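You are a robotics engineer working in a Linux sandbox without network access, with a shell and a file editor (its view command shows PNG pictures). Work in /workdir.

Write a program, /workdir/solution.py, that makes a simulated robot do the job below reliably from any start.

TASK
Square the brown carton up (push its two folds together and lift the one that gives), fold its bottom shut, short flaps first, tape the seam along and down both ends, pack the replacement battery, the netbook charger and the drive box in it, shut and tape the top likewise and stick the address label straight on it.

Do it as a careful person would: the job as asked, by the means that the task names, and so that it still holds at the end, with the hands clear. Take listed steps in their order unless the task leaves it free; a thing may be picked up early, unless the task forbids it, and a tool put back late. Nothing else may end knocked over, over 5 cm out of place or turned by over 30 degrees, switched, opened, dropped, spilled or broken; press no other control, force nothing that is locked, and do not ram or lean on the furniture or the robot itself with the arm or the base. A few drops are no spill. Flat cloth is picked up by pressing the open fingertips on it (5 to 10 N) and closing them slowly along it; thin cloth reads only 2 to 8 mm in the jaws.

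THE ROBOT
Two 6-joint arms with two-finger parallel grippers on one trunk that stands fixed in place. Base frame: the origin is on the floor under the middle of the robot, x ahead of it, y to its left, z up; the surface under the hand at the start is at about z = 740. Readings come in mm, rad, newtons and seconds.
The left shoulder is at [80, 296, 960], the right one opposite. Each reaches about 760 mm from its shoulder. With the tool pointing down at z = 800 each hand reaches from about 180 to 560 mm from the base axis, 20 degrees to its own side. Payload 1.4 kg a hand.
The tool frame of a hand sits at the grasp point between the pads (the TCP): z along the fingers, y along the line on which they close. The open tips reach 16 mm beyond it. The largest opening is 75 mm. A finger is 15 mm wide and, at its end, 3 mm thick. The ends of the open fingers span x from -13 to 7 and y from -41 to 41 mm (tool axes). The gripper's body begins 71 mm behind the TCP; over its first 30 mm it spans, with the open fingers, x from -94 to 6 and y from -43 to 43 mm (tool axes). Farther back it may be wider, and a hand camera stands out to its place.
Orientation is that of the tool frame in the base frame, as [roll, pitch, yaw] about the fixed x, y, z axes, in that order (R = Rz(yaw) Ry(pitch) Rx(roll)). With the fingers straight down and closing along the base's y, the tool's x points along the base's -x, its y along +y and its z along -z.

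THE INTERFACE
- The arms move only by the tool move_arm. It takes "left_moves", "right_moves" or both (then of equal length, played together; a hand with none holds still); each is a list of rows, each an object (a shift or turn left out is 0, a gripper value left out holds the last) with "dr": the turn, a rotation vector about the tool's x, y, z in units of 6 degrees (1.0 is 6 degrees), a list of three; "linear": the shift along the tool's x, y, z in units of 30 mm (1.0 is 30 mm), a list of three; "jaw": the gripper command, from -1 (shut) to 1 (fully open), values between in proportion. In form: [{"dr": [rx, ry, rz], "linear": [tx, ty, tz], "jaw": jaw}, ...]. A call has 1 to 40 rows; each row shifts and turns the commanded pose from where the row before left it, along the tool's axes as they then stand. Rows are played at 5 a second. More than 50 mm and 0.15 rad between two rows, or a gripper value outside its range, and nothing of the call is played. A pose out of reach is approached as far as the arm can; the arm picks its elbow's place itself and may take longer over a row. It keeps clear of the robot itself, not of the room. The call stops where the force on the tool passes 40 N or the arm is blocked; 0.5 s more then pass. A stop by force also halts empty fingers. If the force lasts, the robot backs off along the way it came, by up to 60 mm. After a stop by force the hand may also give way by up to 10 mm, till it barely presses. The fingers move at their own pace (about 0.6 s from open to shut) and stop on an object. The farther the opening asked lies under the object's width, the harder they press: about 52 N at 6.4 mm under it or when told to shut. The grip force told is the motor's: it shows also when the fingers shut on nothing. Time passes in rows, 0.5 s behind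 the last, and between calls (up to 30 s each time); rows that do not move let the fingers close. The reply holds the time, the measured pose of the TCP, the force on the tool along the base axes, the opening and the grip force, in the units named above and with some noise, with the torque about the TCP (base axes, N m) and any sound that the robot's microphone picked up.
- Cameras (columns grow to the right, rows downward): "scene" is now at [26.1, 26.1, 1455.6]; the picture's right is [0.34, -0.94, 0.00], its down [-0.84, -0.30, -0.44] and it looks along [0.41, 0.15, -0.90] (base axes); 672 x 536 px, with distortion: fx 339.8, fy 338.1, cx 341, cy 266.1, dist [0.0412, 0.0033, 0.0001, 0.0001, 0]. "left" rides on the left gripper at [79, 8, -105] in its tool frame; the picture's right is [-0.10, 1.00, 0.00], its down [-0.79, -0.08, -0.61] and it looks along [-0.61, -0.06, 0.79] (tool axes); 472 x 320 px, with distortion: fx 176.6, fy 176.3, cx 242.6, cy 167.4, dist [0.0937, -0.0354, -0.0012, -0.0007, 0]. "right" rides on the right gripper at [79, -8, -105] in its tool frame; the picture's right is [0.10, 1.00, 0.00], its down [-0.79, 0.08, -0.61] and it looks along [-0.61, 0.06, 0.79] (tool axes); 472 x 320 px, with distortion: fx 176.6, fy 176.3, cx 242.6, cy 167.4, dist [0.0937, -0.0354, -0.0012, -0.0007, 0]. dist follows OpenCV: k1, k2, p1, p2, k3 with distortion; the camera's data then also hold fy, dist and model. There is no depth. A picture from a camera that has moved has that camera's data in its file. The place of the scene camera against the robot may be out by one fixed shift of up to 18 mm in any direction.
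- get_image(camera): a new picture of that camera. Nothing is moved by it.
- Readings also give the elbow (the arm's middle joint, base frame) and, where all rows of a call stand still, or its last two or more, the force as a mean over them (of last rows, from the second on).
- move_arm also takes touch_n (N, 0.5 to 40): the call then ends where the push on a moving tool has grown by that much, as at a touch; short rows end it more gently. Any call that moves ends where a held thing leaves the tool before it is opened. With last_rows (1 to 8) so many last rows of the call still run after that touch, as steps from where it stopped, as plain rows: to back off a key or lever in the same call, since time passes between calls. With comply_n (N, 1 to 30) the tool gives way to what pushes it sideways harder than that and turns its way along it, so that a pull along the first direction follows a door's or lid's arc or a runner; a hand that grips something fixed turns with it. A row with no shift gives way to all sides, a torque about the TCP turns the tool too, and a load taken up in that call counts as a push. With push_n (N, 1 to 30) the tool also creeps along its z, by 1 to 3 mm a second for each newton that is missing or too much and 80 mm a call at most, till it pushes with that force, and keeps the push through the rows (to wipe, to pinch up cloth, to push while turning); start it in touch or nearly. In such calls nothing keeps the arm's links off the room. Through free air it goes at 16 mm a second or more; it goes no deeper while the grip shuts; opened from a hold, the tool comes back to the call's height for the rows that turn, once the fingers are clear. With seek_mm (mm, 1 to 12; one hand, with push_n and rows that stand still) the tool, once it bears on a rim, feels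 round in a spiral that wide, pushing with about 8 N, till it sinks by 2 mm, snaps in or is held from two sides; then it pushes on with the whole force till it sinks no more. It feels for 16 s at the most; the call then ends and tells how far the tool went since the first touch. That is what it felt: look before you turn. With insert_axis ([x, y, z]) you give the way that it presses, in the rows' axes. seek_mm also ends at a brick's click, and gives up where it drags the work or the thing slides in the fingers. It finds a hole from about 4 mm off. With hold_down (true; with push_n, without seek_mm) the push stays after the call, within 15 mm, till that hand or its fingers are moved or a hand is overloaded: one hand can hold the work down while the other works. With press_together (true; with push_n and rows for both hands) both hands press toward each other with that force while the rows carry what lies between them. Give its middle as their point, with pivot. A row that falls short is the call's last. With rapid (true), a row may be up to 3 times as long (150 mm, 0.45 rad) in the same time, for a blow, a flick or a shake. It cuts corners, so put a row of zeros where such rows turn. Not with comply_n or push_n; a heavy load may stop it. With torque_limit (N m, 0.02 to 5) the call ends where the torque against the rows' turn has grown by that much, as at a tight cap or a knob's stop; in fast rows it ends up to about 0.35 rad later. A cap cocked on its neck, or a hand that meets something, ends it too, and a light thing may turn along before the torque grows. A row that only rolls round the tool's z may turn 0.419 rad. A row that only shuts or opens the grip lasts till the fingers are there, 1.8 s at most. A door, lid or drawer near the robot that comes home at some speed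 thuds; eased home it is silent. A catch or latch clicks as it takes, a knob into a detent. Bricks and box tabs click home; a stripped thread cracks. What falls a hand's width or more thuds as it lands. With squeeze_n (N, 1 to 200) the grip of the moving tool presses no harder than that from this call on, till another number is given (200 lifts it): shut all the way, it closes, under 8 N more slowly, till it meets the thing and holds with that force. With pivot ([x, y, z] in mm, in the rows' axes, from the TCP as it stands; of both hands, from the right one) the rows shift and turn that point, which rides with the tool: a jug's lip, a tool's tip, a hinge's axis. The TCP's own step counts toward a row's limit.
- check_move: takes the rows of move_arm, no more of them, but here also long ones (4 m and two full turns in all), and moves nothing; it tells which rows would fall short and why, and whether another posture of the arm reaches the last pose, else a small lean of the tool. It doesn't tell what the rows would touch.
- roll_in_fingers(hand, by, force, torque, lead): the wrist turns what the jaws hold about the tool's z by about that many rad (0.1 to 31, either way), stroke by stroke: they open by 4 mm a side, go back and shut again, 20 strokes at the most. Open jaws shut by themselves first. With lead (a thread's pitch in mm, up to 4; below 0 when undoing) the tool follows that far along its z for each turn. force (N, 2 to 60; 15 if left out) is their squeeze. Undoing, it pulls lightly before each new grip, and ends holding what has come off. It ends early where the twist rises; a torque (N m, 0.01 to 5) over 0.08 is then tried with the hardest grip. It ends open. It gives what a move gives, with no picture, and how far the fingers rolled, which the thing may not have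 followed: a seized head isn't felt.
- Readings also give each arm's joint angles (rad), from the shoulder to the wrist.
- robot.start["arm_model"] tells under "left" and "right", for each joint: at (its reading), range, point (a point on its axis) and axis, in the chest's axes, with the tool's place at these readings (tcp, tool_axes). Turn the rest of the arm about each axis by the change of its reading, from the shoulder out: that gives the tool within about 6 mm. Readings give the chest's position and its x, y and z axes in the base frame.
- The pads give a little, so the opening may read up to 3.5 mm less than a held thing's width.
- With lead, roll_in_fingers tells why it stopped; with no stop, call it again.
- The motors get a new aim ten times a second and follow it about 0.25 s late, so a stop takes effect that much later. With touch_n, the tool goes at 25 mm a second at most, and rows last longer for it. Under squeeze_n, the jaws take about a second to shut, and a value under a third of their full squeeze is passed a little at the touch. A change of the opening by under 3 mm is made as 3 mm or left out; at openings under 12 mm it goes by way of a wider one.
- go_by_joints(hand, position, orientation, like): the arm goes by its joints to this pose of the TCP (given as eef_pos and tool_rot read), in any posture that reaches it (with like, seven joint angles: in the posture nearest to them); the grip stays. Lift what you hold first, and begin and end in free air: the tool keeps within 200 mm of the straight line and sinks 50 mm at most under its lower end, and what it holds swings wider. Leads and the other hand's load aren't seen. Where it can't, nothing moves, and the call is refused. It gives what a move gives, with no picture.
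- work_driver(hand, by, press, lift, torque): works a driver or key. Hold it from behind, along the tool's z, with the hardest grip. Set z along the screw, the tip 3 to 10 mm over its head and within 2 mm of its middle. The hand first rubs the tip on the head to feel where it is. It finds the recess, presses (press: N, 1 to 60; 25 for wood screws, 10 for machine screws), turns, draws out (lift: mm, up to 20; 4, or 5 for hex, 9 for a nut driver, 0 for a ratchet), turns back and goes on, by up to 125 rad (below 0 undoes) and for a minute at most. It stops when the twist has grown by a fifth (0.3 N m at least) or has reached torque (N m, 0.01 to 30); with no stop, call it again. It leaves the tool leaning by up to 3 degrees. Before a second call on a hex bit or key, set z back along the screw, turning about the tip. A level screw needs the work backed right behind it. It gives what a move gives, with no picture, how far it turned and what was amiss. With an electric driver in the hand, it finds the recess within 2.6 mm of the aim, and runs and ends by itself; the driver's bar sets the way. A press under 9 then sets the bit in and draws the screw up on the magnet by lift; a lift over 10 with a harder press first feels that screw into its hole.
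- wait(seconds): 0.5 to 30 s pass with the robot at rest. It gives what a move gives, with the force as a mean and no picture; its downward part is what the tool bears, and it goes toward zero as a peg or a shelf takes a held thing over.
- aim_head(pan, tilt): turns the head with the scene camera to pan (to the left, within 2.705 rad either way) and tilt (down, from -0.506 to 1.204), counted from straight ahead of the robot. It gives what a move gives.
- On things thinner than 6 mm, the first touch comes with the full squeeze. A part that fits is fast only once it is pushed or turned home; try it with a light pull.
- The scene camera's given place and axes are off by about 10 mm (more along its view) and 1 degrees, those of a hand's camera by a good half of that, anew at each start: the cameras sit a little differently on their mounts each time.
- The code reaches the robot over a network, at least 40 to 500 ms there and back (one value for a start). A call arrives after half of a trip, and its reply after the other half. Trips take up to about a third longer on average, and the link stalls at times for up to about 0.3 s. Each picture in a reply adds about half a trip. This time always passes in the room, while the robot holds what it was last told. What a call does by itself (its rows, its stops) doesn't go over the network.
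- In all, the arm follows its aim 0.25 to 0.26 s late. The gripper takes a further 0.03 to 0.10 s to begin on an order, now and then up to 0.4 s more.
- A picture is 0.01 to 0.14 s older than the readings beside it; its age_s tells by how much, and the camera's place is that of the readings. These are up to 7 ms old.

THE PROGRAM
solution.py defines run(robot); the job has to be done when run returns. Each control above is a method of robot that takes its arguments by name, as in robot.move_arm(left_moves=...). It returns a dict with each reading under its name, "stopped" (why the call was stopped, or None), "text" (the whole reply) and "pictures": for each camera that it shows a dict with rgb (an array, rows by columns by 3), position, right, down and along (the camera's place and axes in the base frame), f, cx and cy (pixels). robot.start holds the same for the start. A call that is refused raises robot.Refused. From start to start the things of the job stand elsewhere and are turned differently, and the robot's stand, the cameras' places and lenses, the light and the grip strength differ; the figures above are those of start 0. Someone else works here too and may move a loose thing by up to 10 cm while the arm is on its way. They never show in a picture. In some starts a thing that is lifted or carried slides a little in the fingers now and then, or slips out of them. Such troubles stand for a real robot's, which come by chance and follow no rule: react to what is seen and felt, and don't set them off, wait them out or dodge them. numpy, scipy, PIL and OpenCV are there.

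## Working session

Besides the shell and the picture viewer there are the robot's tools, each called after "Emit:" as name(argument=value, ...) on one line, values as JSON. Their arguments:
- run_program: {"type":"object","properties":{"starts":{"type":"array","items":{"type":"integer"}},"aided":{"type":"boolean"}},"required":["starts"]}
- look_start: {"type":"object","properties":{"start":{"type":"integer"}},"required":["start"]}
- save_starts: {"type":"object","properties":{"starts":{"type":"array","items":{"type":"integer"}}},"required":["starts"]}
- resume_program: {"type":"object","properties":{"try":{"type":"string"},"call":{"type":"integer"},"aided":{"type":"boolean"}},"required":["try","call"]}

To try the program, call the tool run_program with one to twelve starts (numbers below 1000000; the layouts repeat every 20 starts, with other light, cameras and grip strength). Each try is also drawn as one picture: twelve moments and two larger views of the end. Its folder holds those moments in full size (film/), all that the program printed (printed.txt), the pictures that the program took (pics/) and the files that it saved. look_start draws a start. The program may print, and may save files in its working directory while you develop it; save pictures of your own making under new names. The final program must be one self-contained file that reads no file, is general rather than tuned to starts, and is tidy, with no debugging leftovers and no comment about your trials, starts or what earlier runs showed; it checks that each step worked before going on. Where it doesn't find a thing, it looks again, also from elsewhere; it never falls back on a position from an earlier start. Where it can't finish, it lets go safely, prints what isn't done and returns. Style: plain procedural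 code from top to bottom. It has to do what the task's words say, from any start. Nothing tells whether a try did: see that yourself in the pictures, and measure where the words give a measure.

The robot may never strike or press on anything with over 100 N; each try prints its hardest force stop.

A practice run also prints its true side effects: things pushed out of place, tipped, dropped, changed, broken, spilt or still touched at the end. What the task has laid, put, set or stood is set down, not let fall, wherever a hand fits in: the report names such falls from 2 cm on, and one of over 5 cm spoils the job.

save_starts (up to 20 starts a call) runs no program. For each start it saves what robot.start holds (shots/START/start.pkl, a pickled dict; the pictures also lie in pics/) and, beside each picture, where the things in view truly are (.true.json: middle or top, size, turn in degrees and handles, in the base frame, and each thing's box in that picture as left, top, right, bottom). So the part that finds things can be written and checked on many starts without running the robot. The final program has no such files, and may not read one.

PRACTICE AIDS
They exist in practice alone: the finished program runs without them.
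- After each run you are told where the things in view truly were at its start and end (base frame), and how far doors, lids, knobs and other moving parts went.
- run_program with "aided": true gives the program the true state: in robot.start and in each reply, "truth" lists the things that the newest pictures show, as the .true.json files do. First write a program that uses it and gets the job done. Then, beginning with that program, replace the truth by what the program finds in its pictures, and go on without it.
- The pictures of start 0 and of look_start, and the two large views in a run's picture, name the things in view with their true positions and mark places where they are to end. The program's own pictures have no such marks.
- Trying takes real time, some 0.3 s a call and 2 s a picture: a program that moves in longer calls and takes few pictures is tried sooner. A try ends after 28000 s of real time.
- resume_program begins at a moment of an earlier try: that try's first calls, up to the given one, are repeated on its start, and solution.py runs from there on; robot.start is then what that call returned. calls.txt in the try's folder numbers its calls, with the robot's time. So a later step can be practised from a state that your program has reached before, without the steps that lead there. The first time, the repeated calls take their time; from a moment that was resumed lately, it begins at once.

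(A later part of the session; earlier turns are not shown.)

```bash
cd /workdir && cat parts.txt && wc -l src/*.py && cat mk.sh ed.py && cat src/motion.py
```

```text
kin motion things room vision survey handle square fold tape tip pack label main
    10 src/cam0.py
    93 src/debug.py
    89 src/edge0.py
   288 src/fold.py
   393 src/handle.py
   119 src/kin.py
   171 src/label.py
   123 src/main.py
   258 src/motion.py
    81 src/motion0.py
   135 src/pack.py
   180 src/room.py
   277 src/square.py
   145 src/survey.py
   217 src/tape.py
   110 src/things.py
    99 src/tip.py
   223 src/vision.py
  3011 total
#!/bin/bash
(for f in $(cat parts.txt); do cat src/$f.py; done; cat src/debug.py "$@") > solution.py
def sub(f,a,b,n=1):
    f='src/'+f+'.py'; s=open(f).read(); assert s.count(a)>=1,(f,a); open(f,'w').write(s.replace(a,b) if n==0 else s.replace(a,b,n))
def between(f,a,b,new):
    f='src/'+f+'.py'; s=open(f).read(); i=s.index(a); j=s.index(b,i) if b else len(s); open(f,'w').write(s[:i]+new+s[j:])

# ---------------------------------------------------------------- moving the soft arms

STICTION = np.radians([0.35, 0.3, 0.38, 1.1, 0.88, 0.85])    # how far a joint's aim must lead it
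GEAR_DRAG = np.radians([0, 0.15, 0.13, 0.3, 0.3, 0])         # and how much farther for each N m that it bears
LAG = vec(0, 0, 0, 1.1, 1.1, 1.1)                            # the wrist trails by this many rows
STIFFNESS = vec(80, 80, 80, 10, 10, 10)                      # N m / rad
FLEX = np.radians([0, 0.03, 0, 0.8, 0.8, 0.8])               # rad / N m, not seen by the readings

TIP = vec(0, 0, 16)                                          # between the fingertips, in the tool's axes
HAND_MIDDLE = vec(-38, 0, -110)

bot = SimpleNamespace(robot=None, reply=None, arms={}, scene_cal=np.zeros(6), table=None, heard="", rips=np.zeros(3))


class Trouble(Exception):
    """A step of the job did not work."""


def call(name, **args):
    reply = getattr(bot.robot, name)(**args)
    take_readings(reply)
    bot.heard += str(reply.get("heard", ""))
    return reply


def take_readings(reply):
    if "left_eef_pos" not in reply:
        return
    bot.reply = reply
    for arm in bot.arms.values():
        p = np.array(reply[arm.side + "_eef_pos"])
        R = Rot.from_euler("xyz", reply[arm.side + "_tool_rot"]).as_matrix()
        told = np.array(reply[arm.side + "_joint angles"])[[0, 1, 3, 4, 5, 6]]
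        solved = inverse(arm.side, p, R)[0]
        arm.q = (told + solved) / 2 if np.abs(told - solved).max() < 0.006 else told
        arm.width = reply[arm.side + "_gripper_width"]
        arm.force = np.array(reply[arm.side + "_ft_force"])


def connect(robot):
    bot.robot = robot
    bot.arms = {side: SimpleNamespace(side=side, bias=np.zeros(6), drive=np.zeros(6), cal=np.zeros(15),
                                      load=None, held=None, holds=(), push=np.zeros(3), point=TIP, jaw=75.0) for side in SIDES}
    take_readings(robot.start)
    for arm in bot.arms.values():
        arm.aim = forward(arm.side, arm.q)[:2]
        arm.goal = pose_of(arm)
    return bot.arms["left"], bot.arms["right"]


def joint_torques(arm, q, force, at):
    """Torques that a force at a tool point puts on the joints."""
    p, R, pts, axes = forward(arm.side, q)
    return (np.cross((p + R @ at)[..., None, :] - pts, force) * axes).sum(-1) / 1000


def outer_torques(arm, q, push):
    """Torques on the joints from what the hand carries and from what it pushes on."""
    torques = joint_torques(arm, q, -push, arm.point) if push.any() else np.zeros(6)
    return torques + joint_torques(arm, q, -Z * arm.load[0], arm.load[1]) if arm.load else torques


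def flex(arm, q, push=None):
    own_weight = joint_torques(arm, q, -Z * 9.0, HAND_MIDDLE)
    return FLEX * (own_weight + outer_torques(arm, q, arm.push if push is None else push))


def true_pose(side, q, cal):
    p, R = forward(side, q + cal[:6])[:2]
    return p + cal[6:9], R


def pose_of(arm):
    """Where the hand truly is."""
    return true_pose(arm.side, arm.q + flex(arm, arm.q), arm.cal)


def joints_for(arm, p, R, push=None):
    """The readings at which the hand truly has this pose, and their distance from the limits."""
    q, margin = inverse(arm.side, p - arm.cal[6:9], R)
    q = q - arm.cal[:6] - flex(arm, q, push)
    return q, np.minimum(np.where(margin > 0, margin + 0.1, margin), np.minimum(q - JOINT_LO, JOINT_HI - q).min(-1))


def extra_aim(arm, q, push):
    """How far the aim must lie off the joints to bear the load and to push with a force."""
    return -outer_torques(arm, q, push) / STIFFNESS


def stiction(arm, q, push):
    p, R, pts, axes = forward(arm.side, q)
    weights = ((10, pts[2], 2), (8, pts[3], 3), (9, p + R @ HAND_MIDDLE, 6))
    own = sum((np.cross(at - pts, -Z * newtons) * axes).sum(-1) / 1000 * (np.arange(6) < joints) for newtons, at, joints in weights)
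    return STICTION + GEAR_DRAG * np.abs(own + outer_torques(arm, q, push))


def pose_at(arm, q):
    q = np.clip(q, JOINT_LO + 0.012, JOINT_HI - 0.012)
    q[2] = max(q[2], 0.36)
    return forward(arm.side, q)[:2]


def aims_for(arm, path, push):
    """For each pose of a path: the aim that makes up for load, friction and lag, the way each joint is driven, and an aim that just bears the load."""
    pushes = [arm.push + (push - arm.push) * min(1, (i + 1) / min(4, len(path))) for i in range(len(path))]
    qs = np.array([joints_for(arm, p, R, force)[0] for (p, R), force in zip(path, pushes)])
    drive, last, aims = arm.drive.copy(), arm.q, []
    speed = np.diff(np.vstack([qs[:1], qs, qs[-1:]]), axis=0)
    for i, q in enumerate(qs):
        moving = np.abs(q - last) > 0.0017
        drive = np.where(moving, np.clip(drive + np.sign(q - last), -1, 1), drive)
        drive = np.where(~moving & (np.abs(drive) < 1) & (drive != arm.drive), np.sign(drive - arm.drive), drive)
        last = np.where(moving, q, last)
        bearing = q + arm.bias + extra_aim(arm, q, pushes[i])
        aims.append((pose_at(arm, bearing + drive * stiction(arm, q, pushes[i]) + LAG * (speed[i] + speed[i + 1]) / 2), drive, pose_at(arm, bearing)))
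    return aims


def row_count(a, b):
    return int(max(1, np.ceil(np.linalg.norm(b[0] - a[0]) / 48), np.ceil(np.linalg.norm(rotvec(a[1].T @ b[1])) / 0.145)))


def blend(a, b, u):
    return a[0] + (b[0] - a[0]) * u, a[1] @ Rot.from_rotvec(rotvec(a[1].T @ b[1]) * u).as_matrix()


def row_between(a, b, jaw):
    return {"linear": (a[1].T @ (b[0] - a[0]) / 30).tolist(),
            "dr": (np.degrees(rotvec(a[1].T @ b[1])) / 6).tolist(), "jaw": float(np.clip(jaw / 37.5 - 1, -1, 1))}


def take_aim(arm, known):
    """Start afresh from where the hand is. Where the robot's aim is unknown, or the hand sags under a load, it is set anew."""
    arm.bias, arm.drive, arm.push = np.zeros(6), np.zeros(6), np.zeros(3)
    arm.aim = forward(arm.side, arm.q + extra_aim(arm, arm.q, arm.push))[:2]
    if arm.load or not known:
        with suppress(bot.robot.Refused):
            call("go_by_joints", hand=arm.side, position=arm.aim[0].tolist(), orientation=Rot.from_matrix(arm.aim[1]).as_euler("xyz").tolist())
    arm.goal = pose_of(arm)


def play(arms, rows, **options):
    """Play rows. Tells why they stopped or fell short, if they did; the hands then start afresh from where they are."""
    reply = call("move_arm", **rows, **options); leadlog(arms,reply)
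    stopped = reply["stopped"] or next((reply[key] for key in reply if "out of reach" in key), None)
    for arm in bot.arms.values() if reply["stopped"] else arms if stopped else ():
        take_aim(arm, reply["stopped"])
    for arm in bot.arms.values():
        if arm.held and arm.width < arm.held.width - 9:
            raise Trouble("the %s slipped out of the hand" % dropped(arm))
    return stopped


def add_rows(rows, arms, aims, jaws):
    parts = max(row_count(arm.aim, aim) for arm, aim in zip(arms, aims))
    for arm, aim, jaw in zip(arms, aims, jaws):
        poses = [blend(arm.aim, aim, k / parts) for k in range(parts + 1)]
        rows.setdefault(arm.side + "_moves", []).extend(row_between(a, b, jaw) for a, b in zip(poses, poses[1:]))
        arm.aim = aim


def learn_bias(arm, q_before, aim, drive):
    """Keep what a move has shown of how far the aim must lie off the joints."""
    lead, band = inverse(arm.side, *aim)[0] - arm.q - extra_aim(arm, arm.q, arm.push), stiction(arm, arm.q, arm.push)
    driven = ((arm.q - q_before) * drive > 0.002) | ((joints_for(arm, *arm.goal)[0] - arm.q) * drive > 0.002)
    arm.bias = np.where(driven, lead - drive * band, np.clip(arm.bias, lead - band, lead + band))


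def follow(*moves, learn=True, rest=1, ramp=None, slack=False, **options):
    """Move hands along paths of true poses, a pose a row. Each move is (arm, path) or (arm, path, push). Tells why they stopped, if they did.

    The jaws go from the width ramp to their own. The robot takes an arm that ends far from its aim for blocked,
    so with slack, or under a load, a call ends with an aim that leaves the joints to their friction."""
    n = max(len(m[1]) for m in moves) + rest
    arms = [m[0] for m in moves]
    before, plans, rows = [arm.q for arm in arms], [], {}
    slack = slack or any(arm.load for arm in arms)
    for arm, path, *push in moves:
        push = np.array(push[0], float) if push else arm.push
        plans.append(aims_for(arm, list(path) + [path[-1]] * (n - len(path)), push))
        arm.goal, arm.push = path[-1], push
    for i, steps in enumerate(zip(*plans)):
        jaws = [arm.jaw if ramp is None else np.interp(i, [-1, n - 1 - rest], [ramp, arm.jaw]) for arm in arms]
        add_rows(rows, arms, [step[0] for step in steps], jaws)
        if i < n - 1 and len(rows[arms[0].side + "_moves"]) < 31:
            continue
        if slack:
            for k in (0, 0, 2):
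                add_rows(rows, arms, [step[k] for step in steps], jaws)
        stopped, rows = play(arms, rows, **options), {}
        if stopped:
            return stopped
    for arm, q, (aim, drive, _) in zip(arms, before, steps):
        arm.drive = drive * (not slack)
        if learn:
            learn_bias(arm, q, aim, drive)
    return None


def eased(n):
    u = np.arange(1, n + 1) / n
    return u * u * (3 - 2 * u) * 0.6 + u * 0.4


def line(a, b, step=20.0):
    """Poses from a to b, about step mm (or step / 300 rad) apart."""
    size = max(np.linalg.norm(b[0] - a[0]), 300 * np.linalg.norm(rotvec(a[1].T @ b[1])))
    return [blend(a, b, u) for u in eased(int(np.ceil(size / step)) + 1)]


def swing(arm, a, b, step=0.07):
    """Poses from a to b with the joints turning evenly."""
    qa, qb = (inverse(arm.side, p - arm.cal[6:9], R)[0] for p, R in (a, b))
    size = max(np.abs(qb - qa).max(), np.linalg.norm(b[0] - a[0]) / 350)
    poses = [forward(arm.side, qa + (qb - qa) * u)[:2] for u in eased(int(np.ceil(size / step)) + 1)]
    return [(p + arm.cal[6:9], R) for p, R in poses]


def lag(arm):
    return size(pose_of(arm)[0] - arm.goal[0])


def miss(arm):
    p, R = pose_of(arm)
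    return np.linalg.norm(p - arm.goal[0]) + 60 * np.linalg.norm(rotvec(R.T @ arm.goal[1]))


def settle(*arms, within=2.0):
    """Correct hands until they are at their goals. What is learnt from a hand that does not come nearer is dropped: it touches something."""
    before = [(arm.bias, miss(arm)) for arm in arms]
    for trial in range(4):
        off = [arm for arm, (_, was) in zip(arms, before) if within < miss(arm) and (not trial or miss(arm) < max(6, was * 0.8))]
        if not off or follow(*[(arm, [arm.goal]) for arm in off], rest=2):
            break
    for arm, (bias, was) in zip(arms, before):
        if miss(arm) > max(within, was * 0.8) and not bot.reply["stopped"]:
            arm.bias = bias


def go(arm, p, R=None, step=20.0, push=None, **options):
    path = line(arm.goal, (np.array(p, float), arm.goal[1] if R is None else R), step)
    return follow((arm, path) if push is None else (arm, path, push), **options)


def set_jaw(arm, width, **options):
    arm.jaw = width
    for _ in range(2):
        if not play([arm], {arm.side + "_moves": [row_between(arm.aim, arm.aim, width)] * 2}, **options):
            break


def felt(arm):
    """The force with which the hand pushes at its working point, from how far its joints lag their aims."""
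    lead = inverse(arm.side, *arm.aim)[0] - arm.q - arm.bias - extra_aim(arm, arm.q, np.zeros(3))
    lead = lead - arm.drive * stiction(arm, arm.q, arm.push)
    per_newton = np.column_stack([joint_torques(arm, arm.q, e, arm.point) for e in np.eye(3)]) / STIFFNESS[:, None]
    return np.linalg.lstsq(per_newton, lead, rcond=None)[0]
```

```bash
cd /workdir && cat src/tape.py src/main.py && cat src/debug.py
```

```text
# ---------------------------------------------------------------- taping
# The tape is laid along +x of the standing carton's frame: up the first end wall, over the top and down the last.

ROLLER = vec(141, -50.3, 29)        # its middle, in the gun's frame
UP_THE_FIRST_END = [(-140, -36, 78, 0, 0), (-134, -36, 78, 0, 0), (-126, -36, 78, 1, 0), (-125, -36, 78, 6, 0), (-125, -26, 76, 6, 1),
                    (-125, -13, 74, 5, 1), (-126, -11, 73, 0, 1), (-126, 18, 72, 0, 0), (-102, 19, 70, 0, 0), (-97, 13, 70, 0, -1),
                    (-95, 12, 69, 1, -6), (-85, 12, 68, 1, -12)]
ALONG_THE_TOP = [(-55, 12, 65, 1, -12.5), (-20, 12, 60, 1, -12.5), (20, 12, 54, 1, -12.5)]
DOWN_THE_LAST_END = [(60, 12, 49, 1, -12), (85, 12, 45, 1, -10), (98, 12, 44, 1, -6),
                     (100, 13, 43, 0, -1), (112, 17, 42, 0, 0), (130, 12, 42, 0, 0), (129, -14, 42, 0, 0), (125, -17, 42, -1, 0),
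                     (125, -19, 42, -5, 0), (125, -32, 43, -5, -1), (125, -44, 44, -5, -1), (126, -42, 46, -1, 0), (127, -40, 58, -1, 0),
                     (135, -40, 72, 0, 0), (160, -35, 72, 0, 0)]


def gun_grip(lean, camera_side, x):
    """A hand's pose on the gun's handle, in the gun's frame."""
    return vec(x, -18, 29), tool_axes(turn(-Y, lean) @ -Z, X * camera_side)


TURNING_GRIPS = [gun_grip(lean, -1, x) for lean, x in ((15, -52), (25, -52), (5, -57), (-5, -63))]
ASTRIDE = np.array([turn(Y, lean) @ tool_axes(-Z, X * side) for lean in range(-45, 46, 15) for side in (1, -1)])     # a finger on each long flap


def rolling(grip, roller, elevation):
    """The hand that holds the gun with its roller at a place and its handle raised by an angle."""
    axes = turn(-Y, elevation) @ axes_of(-X, Z, Y)
    return roller + axes @ (grip[0] - ROLLER), axes @ grip[1]


def tape_poses(grip, top):
    """The hand at the turning points of a run of tape."""
    return [rolling(grip, vec(x, 0, top + z), elevation) for x, z, elevation in (
        (-138, -40, 78), (-125, -40, 78), (-125, 12, 72), (-85, 12, 68), (-30, 12, 61), (20, 12, 54), (100, 12, 44), (125, 12, 43), (125, -48, 44), (135, -48, 72))]


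def with_gun(grip):
    return imagined(bot.arms["right"], holds=held_balls(MODELS["gun"], grip, 40), jaw=22)


def holding_push(state, top, first):
    """The holding hand pushes against the roller, lest the carton tip. It needs more to hold the flaps down too, and on the empty carton."""
    return frame_of(state)[1] @ vec(-1.5 if first else 3, 0, -9 - 4 * first - 3 * (top > 120))


def holder(state, top, grip, first):
    """The ease and the pose of the left hand that holds the carton down for the first or the second half of the run."""
    if first:
        tilt, camera_side, along = grid_of(range(15, 61, 5), (1, -1), range(0, 81, 10)).T
        poses = tip_pose(np.c_[along, 0 * along, top + 0 * along], turn(Y, tilt) @ tool_axes(-Z, X * camera_side[:, None]))
    else:
        R = tools((20, 35, 50, 62), 30, 45)
        poses = tip_pose(np.repeat([vec(x, -54, top) for x in (-85, -60, -30, 0)], len(R), 0), np.tile(R, (4, 1, 1)))
    arm, stages = with_gun(grip), tape_poses(grip, top)
    partner = body(arm, joints_for(arm, *placed(state, stacked(stages[:4] if first else stages[5:])))[0]).reshape(-1, 4)
    ease = np.minimum(*[ease_of(bot.arms["left"], placed(state, raised(poses, z)), (), partner, 40 * first, ITEMS + ("carton", "gun")) for z in (0, 50)])
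    ease = np.min([ease, box_gap(balls_at(poses, HAND), part(Z * top / 2, (113, 73, top / 2), CARD)).min(1) + 5,
                   pressing_ease(bot.arms["left"], placed(state, poses), holding_push(state, top, first))], axis=0)
    k = np.argmax(np.minimum(ease, 15) - tilt_of(poses[1]) / 10)
    return ease[k], (poses[0][k], poses[1][k])


def work_place():
    """Where the long flaps are best folded and taped, and the grip on the gun for it."""
    states = grid_of(range(380, 501, 15), range(-200, 141, 20), range(140, 181, 5))
    clear, in_way = room_for(states, balls_of([part(Z * 40, (113, 73, 40), CARD)]))
    grips = [gun_grip(lean, 1, -38) for lean in (0, 10, 20)]
    ease = np.array([least_ease(with_gun(grip), states, tape_poses(grip, 164) + tape_poses(grip, 97), 22, (), ("gun",)) for grip in grips])
    score = np.minimum(np.minimum(ease.max(0), clear - 5), 20) - in_way / 2 - np.abs(states[:, 2] - 150 - states[:, 1].clip(0) / 6) / 12
    score -= (states[:, 1] + 350 - bot.table[1]).clip(0) / 30
    options, flat = [], things["carton"]
    for _ in range(40):
        k = score.argmax()
        grip = grips[ease[:, k].argmax()]
        new_thing("carton", *states[k], model=taped(94))
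        rest = min([label_plan()[0] + 5] + [holder(states[k], top, grip, first)[0] for first in (True, False) for top in (164, 97)])
        options.append((min(ease[:, k].max(), clear[k], rest, 14) - len(options) / 20, states[k], grip,ease[:,k],clear[k],rest))
        score = score - (14 - min(rest, 14)) * np.exp(-apart(states, states[k]) / 25) / 2 - 99 * (apart(states, states[k]) == 0)
        if options[-1][0] > 12:
            break
    things["carton"] = flat
    print('work',len(options),*[max(options, key=lambda option: option[0])[i] for i in (1,3,4,5)])
    return max(options, key=lambda option: option[0])[1:3]


def lifting_ease(states, grip):
    poses = placed(states, grip)
    return np.minimum(*[ease_of(bot.arms["right"], pose, ("table",), NOBODY, 50, ITEMS + ("gun", "carton")) for pose in (poses, backed(poses, 55))])


def turning_ease(states):
    """For each of the turning grips, how well it takes the gun to each of some states."""
    return np.array([np.minimum(lifting_ease(states, grip), lifting_ease(things["gun"].state[None], grip)) for grip in TURNING_GRIPS])


def ready_place():
    """Where the gun is laid, turned to the left, so that the hand can take it the way it needs for taping."""
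    home = bot.home
    states = home + grid_of(range(-120, 61, 15), range(-60, 61, 15), range(20, 111, 10))
    balls = placed_balls(states, balls_of(MODELS["gun"], 40))
    work = part(vec(*bot.work[:2], TABLE), (150, 120, 99), CARD, 1, turn(Z, bot.work[2]))
    ease = np.min([lifting_ease(states, bot.grip), turning_ease(states).max(0), box_gap(balls, work).min(1),
                   gaps(balls, skip=ITEMS + ("gun", "carton", "table")).min(1), on_table(balls).min(1) + 40,
                   balls[..., 1].min(1) - home[1] + 195], axis=0)
    k=np.argmax(np.minimum(ease, 20) - apart(states, home) / 30); print('ready',home,states[k],ease[k],turning_ease(states[k][None])[:,0])
    return states[np.argmax(np.minimum(ease, 20) - apart(states, home) / 30)]


def take_gun(grip):
    left, right = bot.arms.values()
    park(left)
    if not any(take(right, "gun", grip, 50, vec(21.5), 200, (4.5, vec(20, 0, 29))) for _ in range(4)):
        raise Trouble("the tape gun could not be gripped")
    go(right, *raised(right.goal, 40), step=8)


def turn_gun(goal):
    """Lay the gun down in another state. Tells the one that it was in."""
    right = bot.arms["right"]
    clear(placed_balls(goal, balls_of(MODELS["gun"])))
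    take_gun(TURNING_GRIPS[np.minimum(turning_ease(goal[None]), 25).argmax()])
    state = right.held.state
    put_down(right, goal)
    return state


def roll(state, top, grip, stops, off):
    """Take the roller through stops: its place along the seam and over the top, the handle's rise, and its push along and up.

    off is by how much the roller has been found to run beside its command; it is kept up to date, and so is the carton's place.
    The tape is heard to rip off its roll while it is being laid; this is counted for each end and for the top.
    Where the robot takes the pressing arm for blocked, both hands take up their push again."""
    left, right = bot.arms.values()
    stopped, holding = None, (left.goal, left.push)
    for last, stop in zip(stops, stops[1:]):
        (origin, axes), push = frame_of(state), vec(stop[3], 0, stop[4])
        steps = np.linspace(last[:3], stop[:3], int(size((vec(*stop) - last)[:3] * vec(1, 1, 2)) / 5) + 3)[1:]
        path = [placed(state, rolling(grip, vec(x, 0, top + z) - off, elevation)) for x, z, elevation in steps]
        if stopped and holding[1].any():
            press(left, [holding[0]] * 5, holding[1], slack=True)
        bot.heard = ""
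        stopped = follow((right, path[:1] * 3 * bool(stopped) + path, axes @ push), learn=False, rest=2)
        bot.rips[1 + (stop[0] > 120) - (stop[0] < -120)] += bot.heard.count("rip")
        bot.rips[1] *= "snap" not in bot.heard or stop[0] > 125
        p, R = pose_of(right)
        error = (p + R @ right.point - origin) @ axes - vec(stop[0], 0, top + stop[1])
        print('  ',stop[:2],error.round(),(felt(right)@axes).round())
        if stopped and "blocked" not in stopped or size(error) > 22:
            raise Trouble("the tape gun ran off its way")
        if not stopped:
            off += 0.5 * error * (np.abs(push) < 3)
            state[:2] += axes[:2, 0] * error[0] * 0.5 * (abs(push[0]) >= 3)


def can_be_taped(state, top):
    return apart(state, bot.work) < 14 or 2 < min(least_ease(with_gun(bot.grip), state[None, :3], tape_poses(bot.grip, top), 22, (), ("gun",))[0],
                                                  *[holder(state[:3], top, bot.grip, first)[0] for first in (True, False)])


def tape():
    """Hold the long flaps shut and run a strip of tape along their seam and down both ends."""
    left, right = bot.arms.values()
    carton = things["carton"]
    carton.state[2] = facing(bot.work, carton.state)[2]
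    top, grip = carton.state[3] + 3, bot.grip
    if not can_be_taped(carton.state, top):
        clear(swept(carton.state, bot.work, (113, 73, 30)))
        slide("carton", bot.work, [Z * (top + 12)], 60, 4, ASTRIDE)
    if lifting_ease(things["gun"].state[None], grip)[0] < 0:
        turn_gun(ready_place())
    take_gun(grip)
    for _ in range(3):
        state = carton.state[:3].copy()
        if not can_be_taped(state, top):
            raise Trouble("the carton is out of the tape gun's reach")
        first, second = (placed(state, holder(state, top, grip, first)[1]) for first in (True, False))
        travel(right, placed(state, rolling(grip, vec(-150, 0, top + 25), 75)))
        left.jaw = 50
        reach(left, raised(first, 58))
        if still_there("carton"):
            break
    else:
        raise Trouble("the carton does not stay in its place")
    go(left, *raised(first, 36), step=8)
    left.jaw = 30
    stopped = follow((left, line(left.goal, first, 5), -Z * 7), ramp=50, learn=False) or press(left, [first] * 5, holding_push(state, top, True), slack=True); brief(left); print(tilt_of(first[1]),(first[0]-frame_of(state)[0])@frame_of(state)[1]); cshow('held',DBG.aid)
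    if stopped or lag(left) > 14:
        raise Trouble("the long flaps could not be held shut")
    carton.state[6:8] = 90
    settle(right)
    grip = grip_seen(right, "gun", grip, ("right", "left", "scene")); heldshow()
    right.point = (ROLLER - grip[0]) @ grip[1]
    for x, z in ((-150, -56), (-140, -36)):
        go(right, *placed(state, rolling(grip, vec(x, 0, top + z), 78)), step=7)
    brief(right); settle(right, within=3); brief(right)
    off = np.zeros(3)
    roll(state, top, grip, UP_THE_FIRST_END, off)
    snap('left','t1')
    let_off(left, Z * 45)
    left.jaw = 0
    park(left)
    roll(state, top, grip, UP_THE_FIRST_END[-1:] + ALONG_THE_TOP, off)
    reach(left, raised(second, 30))
    go(left, *second, step=6, learn=False)
    press(left, [second] * 5, holding_push(state, top, False), slack=True); brief(left); print(tilt_of(second[1]),(second[0]-frame_of(state)[0])@frame_of(state)[1])
    roll(state, top, grip, ALONG_THE_TOP[-1:] + DOWN_THE_LAST_END, off)
    right.point = TIP
    let_off(left, Z * 50)
    park(left)
    carton.state[:3] = state
    right.held.grip = grip
    put_down(right, right.held.state); print('rips',bot.rips)
    if (bot.rips < (1, 5, 2)).any():
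        raise Trouble("the tape did not stick all the way")
    bot.rips[:] = 0
    new_thing("carton", *state, model=taped(top - 3))
    locate("carton")

# ---------------------------------------------------------------- the job

def plan_places():
    """Choose the places for the work as if the items were not there; they are moved out of the way."""
    real = dict(things)
    for name in ITEMS:
        del things[name]
    bot.home = things["gun"].state.copy()
    bot.work, bot.grip = work_place()
    squaring, gun = squaring_place(), new_thing("gun", *ready_place())
    tipping, bot.packing = tipping_place(bot.work), packing_place()
    bot.packing_grips = packing_grips(bot.packing)
    upturned, upright = landing(squaring, 161, bot.work)[3], landing(on_its_side(tipping), 94, bot.packing)[3]
    bot.needed = [placed_balls(squaring, squaring_space()), placed_balls(tipping, tipping_space()), balls_of(parts_of(gun))]
    bot.needed += [swept(a, facing(a, b), (122, 85, 30)) for a, b in (
        (upturned, bot.work), (bot.work, tipping), (upright, bot.packing), (bot.packing, bot.work))]
    things.update(real)


def make_room():
    """Move the items that lie where the carton will be needed, while all are still easy to get at."""
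    for name in ITEMS:
        if min(item_gap(name, things[name].state[None], zone)[0] for zone in bot.needed) < 10:
            move_item(name, bot.needed[0], None, items_after(name))


def square_up():
    carton = things["carton"]
    for force in (21, 25, 28):
        if things["carton"].model is not MODELS["carton"]:
            return
        for _ in range(3):
            place = squaring_place()
            clear(placed_balls(place, squaring_space()))
            if apart(place, carton.state) < 1:
                break
            shove(place)
            if apart(place, carton.state) < 12:
                break
        if open_carton(force):
            return
        locate("carton")
    raise Trouble("the carton does not open")


def stand_on_end():
    carton = things["carton"]
    if carton.model is lying and not stand_up(bot.work if carton.state[3] > 120 else packing_place()):
        raise Trouble("the jaws missed or lost the carton's flap")


def shut_short_flaps():
    if not fold_short_flaps():
        raise Trouble("a short flap did not go down")


def shut_long_flaps():
    if not fold_long_flaps():
        raise Trouble("a long flap did not go down")


def ready_the_gun():
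    bot.home = things["gun"].state.copy()
    bot.home = turn_gun(ready_place())


def put_the_gun_back():
    turn_gun(bot.home)


STEPS = (("plan the work", plan_places), ("make room", make_room), ("square the carton up", square_up), ("stand it bottom up", stand_on_end),
         ("fold the bottom's short flaps", shut_short_flaps), ("fold the bottom's long flaps", shut_long_flaps),
         ("lay the tape gun ready", ready_the_gun), ("tape the bottom", tape), ("tip the carton over", tip_over),
         ("stand it upright", stand_on_end), ("pack it", pack), ("fold the top's short flaps", shut_short_flaps),
         ("fold the top's long flaps", shut_long_flaps), ("tape the top", tape), ("put the tape gun back", put_the_gun_back),
         ("stick the label on", label))


def let_go():
    """Bring both hands clear, after putting what they hold back where it came from."""
    for arm in bot.arms.values():
        arm.point = TIP
        if not arm.held and arm.jaw < 5 and 0.5 < arm.width < 9:
            set_jaw(arm, 20)
        here = pose_of(arm)
        if gaps(body(arm, arm.q)).min() < 20:
            let_off(arm, Z * 35 - here[1][:, 2] * 25)
    for arm in sorted(bot.arms.values(), key=lambda arm: bool(arm.held)):
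        if arm.held:
            put_down(arm, arm.held.state)
        park(arm)


def attempt(step):
    """Do a step, from a fresh look at the table, and try it again if it goes wrong. Tells whether it is done."""
    for _ in range(3):
        try:
            look_round()
            step()
            return True
        except (Trouble, bot.robot.Refused) as trouble:
            print("Trouble:", trouble)
        with suppress(Trouble, bot.robot.Refused):
            let_go()
    return False


def run(robot):
    connect(robot)
    try:
        survey()
    except (Trouble, robot.Refused) as trouble:
        print("Nothing is done:", trouble)
        return
    for k, (_, step) in enumerate(STEPS):
        if not attempt(step):
            if step is label and any(len(arm.holds) for arm in bot.arms.values()):
                with suppress(Trouble, robot.Refused):
                    return_label()
            print("Not done:", "; ".join(name for name, _ in STEPS[k:]))
            return
    print("The carton is packed, taped and labelled.")

import pickle,os,copy,time
np.set_printoptions(precision=1,suppress=True,linewidth=170)
DBG=SimpleNamespace(T={},n=0,aid=False)
NAMES={'battery':'replacement battery','charger':'netbook charger','drive box':'drive box','feeder':'label feeder','gun':'red tape gun','leaflet':'carton leaflet','carton':'brown carton'}
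_call=call
_print=print
LOG=open('log.txt','a',buffering=1)
def print(*a):
    _print(*a,file=LOG)
    if str(a[0]).startswith(('Trouble','Not','The carton')) or getattr(DBG,'loud',0): _print(DBG.n,*a)
def steps_from(k,last=99):
    for i,(name,step) in list(enumerate(STEPS))[k:last+1]:
        print('=====',i,name,'t',bot.reply.get('clock'))
        if not attempt(step): return print('Not done',i,name)
        cshow('done',DBG.aid); checkpoint(str(i+1))
    print('The carton is done')
def whole(robot):
    connect(robot); DBG.aid='truth' in robot.start
    for t in robot.start.get('truth') or []: DBG.T[t['name']]=t
    survey(); errs(); print(bot.table,{n:t.state.round() for n,t in things.items()}); checkpoint('survey'); steps_from(0)
def call(name,**args):
    r=_call(name,**args); DBG.n+=1
    for t in r.get('truth') or []: DBG.T[t['name']]=t
    for k in r:
        if k not in bot.robot.start and 'allow a turn' not in k and 'mean' not in k and 'hardest' not in k and k not in('taken','stops so far') and 'stopped in' not in k: print(f'  [{DBG.n}] {k}: {str(r[k])[:160]}')
    if r.get('stopped'): print(f'  [{DBG.n}] STOP',r['stopped'][:200])
    return r
def world(): return dict(arms={h:dict(vars(a)) for h,a in bot.arms.items()},T=DBG.T,n=DBG.n,bot={k:v for k,v in vars(bot).items() if k not in('robot','reply','arms','labelling')},
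    things={n:{**vars(t),'model':t.model.__name__ if callable(t.model) else None if t.model is MODELS.get(n) else t.model} for n,t in things.items()})
def set_world(d):
    for h,a in bot.arms.items(): vars(a).update(d['arms'][h])
    vars(bot).update(d['bot']); DBG.T=d['T']; DBG.n=d['n']; things.clear()
    for n,t in d['things'].items(): things[n]=SimpleNamespace(**{'mirage':np.zeros(3),**t,'model':globals()[t['model']] if isinstance(t['model'],str) else t['model'] or MODELS.get(n)})
def keep(r,cam,tag):
    p=r['pictures'][cam]; cv2.imwrite(tag+'.png',p['rgb'][:,:,::-1]); pickle.dump(dict(p=p,truth=r.get('truth'),**world()),open(tag+'.pkl','wb'))
def snap(cam,tag): keep(call('get_image',camera=cam),cam,tag)
_view_from=view_from
def view_from(reply,camera):
    if bot.robot and 'stopped' in reply: keep(reply,camera,'v%03d_%s'%(DBG.n,camera))
    return _view_from(reply,camera)
def checkpoint(name,**extra):
    pickle.dump(dict(extra=extra,**world()),open(f'ck_{name}.pkl','wb')); print(f'== checkpoint {name} call {DBG.n}')
def restore(robot,path):
    L,R=connect(robot); d=pickle.load(open('/workdir/runs/'+path+'.pkl','rb')); set_world(d); take_readings(robot.start)
    return L,R,d['extra']
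def angles(): return ' '.join('%s:%d'%(''.join(w[0] for w in n.split()[2:]),t['now']) for n,t in sorted(DBG.T.items()) if 'now' in t and abs(t['now'])>2.5 and not n.endswith(('back wall','right wall')) and not ('bottom' in n and t['now']>88))
def cpose():
    T=DBG.T; f=np.array(T['brown carton']['centre']); b=T['brown carton back wall']; n=-unit(b['axis']); v=f-np.array(b['centre']); v=unit(v-n*(v@n))
    return (f+np.array(b['centre']))/2, np.column_stack([np.cross(v,n),v,n])
def cshow(tag='',fresh=False):
    if fresh: call('get_image',camera='scene')
    if 'brown carton' not in DBG.T: return print(f'#{DBG.n} {tag}')
    c,C=cpose(); t=DBG.T['brown carton']; print(f'#{DBG.n} {tag} c',c.round(),t['yaw'],'n',(C[:,2]*100).round().astype(int),angles())
def tshow(name,tag=''):
    t=DBG.T.get(NAMES[name],{}); print(f'#{DBG.n} {tag} {name} true',t.get('centre'),t.get('yaw'),t.get('tilt'),'mine',things[name].state if name in things else None)
def brief(arm,tag=''):
    p,R=pose_of(arm)
    print(f'   {tag} {arm.side[0]} p',p,'err',p-arm.goal[0],np.degrees(rotvec(R@arm.goal[1].T)),'felt',felt(arm),'F',arm.force.round(),'w',arm.width)
def errs():
    print('  ',*['%s%s'%(n[:3],vec(*(t.state[:2]-DBG.T[NAMES[n]]['centre'][:2]),(t.state[2]-DBG.T[NAMES[n]]['yaw']+90)%180-90).round()) for n,t in things.items() if NAMES.get(n) in DBG.T])
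def flapshow(arm):
    call('get_image',camera=arm.side); p,R=pose_of(arm); T=DBG.T
    k='brown carton back bottom flap' if things['carton'].state[3]>120 else min(('brown carton back top flap','brown carton front top flap'),key=lambda n:size(T[n]['centre']-p))
    print('   jaw',arm.jaw,arm.width,'flap in tool',((T[k]['centre']-p)@R).round(),'err',(p-arm.goal[0]).round(),angles())
def heldshow():
    if not DBG.aid: return
    m=DBG.held.model(DBG.held.state[3:]); A=m[0][1]; o=m[0][0]+Z*TABLE-A@vec(35.4,9,29.4); t=DBG.T.get('red tape gun',{}); print('      centre',o+A@vec(0,0,29),'true',t.get('centre'),'z',A[:,2]*100,'roller',o+A@ROLLER,{k:v for k,v in t.items() if k not in('name','box','centre','size')})
def nearest(arm,name='carton'):
    b=body(arm,arm.q,arm.width,()); g=np.array([box_gap(b,p) for p in parts_of(things[name])]); print('     near',*['b%d/p%d:%d'%(k%g.shape[1],k//g.shape[1],g.flat[k]) for k in np.argsort(g,None)[:4]])
def lshow():
    if 'address label' in DBG.T: print('     label',{k:v for k,v in DBG.T['address label'].items() if k not in('name','box')})
def watch(arm,target,tag,far=230,way=None):
    R=tools((0,20,40,60,75),30,30); mp,ma=MOUNT[arm.side]; ray=R@(ma@unit(vec(0,-.3,1))); p=target-ray*far-R@mp
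    e=np.minimum(ease_of(arm,(p,R)),25)+(0 if way is None else 20*ray@unit(way)); k=e.argmax(); travel(arm,(p[k],R[k])); call('wait',seconds=.5); snap(arm.side,tag)
def laidshow(arm,name):
    snap(arm.side,'laid_'+name[:3])
    if DBG.aid: cshow('out'); t=DBG.T[NAMES[name]]; o,F=frame_of(things['carton'].state); print('   true in carton',(t['centre']-o)@F,t['yaw']-things['carton'].state[2],t.get('tilt'))
LEADS=open('leads.txt','a',buffering=1)
def leadlog(arms,reply):
    for arm in arms:
        aim=arm.aim
        p,R=forward(arm.side,arm.q)[:2]; dr=np.degrees(size(rotvec(R.T@aim[1]))); dp=aim[0]-p
        if size(dp)>60 or reply['stopped']: _print(DBG.n,arm.side[0],'dr %.1f dp %.0f'%(dr,size(dp)),dp.round(),np.degrees(inverse(arm.side,*aim)[0]-arm.q),'F',arm.force.round(),'STOP' if reply['stopped'] else '',file=LEADS)
def auto(robot,count=99,aid=True):
    import glob
    connect(robot); q=np.r_[bot.arms['left'].q,bot.arms['right'].q]; best=(9,None)
    for f in sorted(glob.glob('/workdir/runs/*/ck_*.pkl')):
        if f.split('/')[3]<'081': continue
        d=pickle.load(open(f,'rb')); e=np.abs(np.r_[d['arms']['left']['q'],d['arms']['right']['q']]-q).max()
        if e<=best[0]: best=e,f
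    path=best[1][14:-4]; print('resuming',path,best[0]); restore(robot,path); DBG.aid='truth' in robot.start
    k=path.split('ck_')[1]; k=0 if k=='survey' else int(k); steps_from(k,k+count-1)
```

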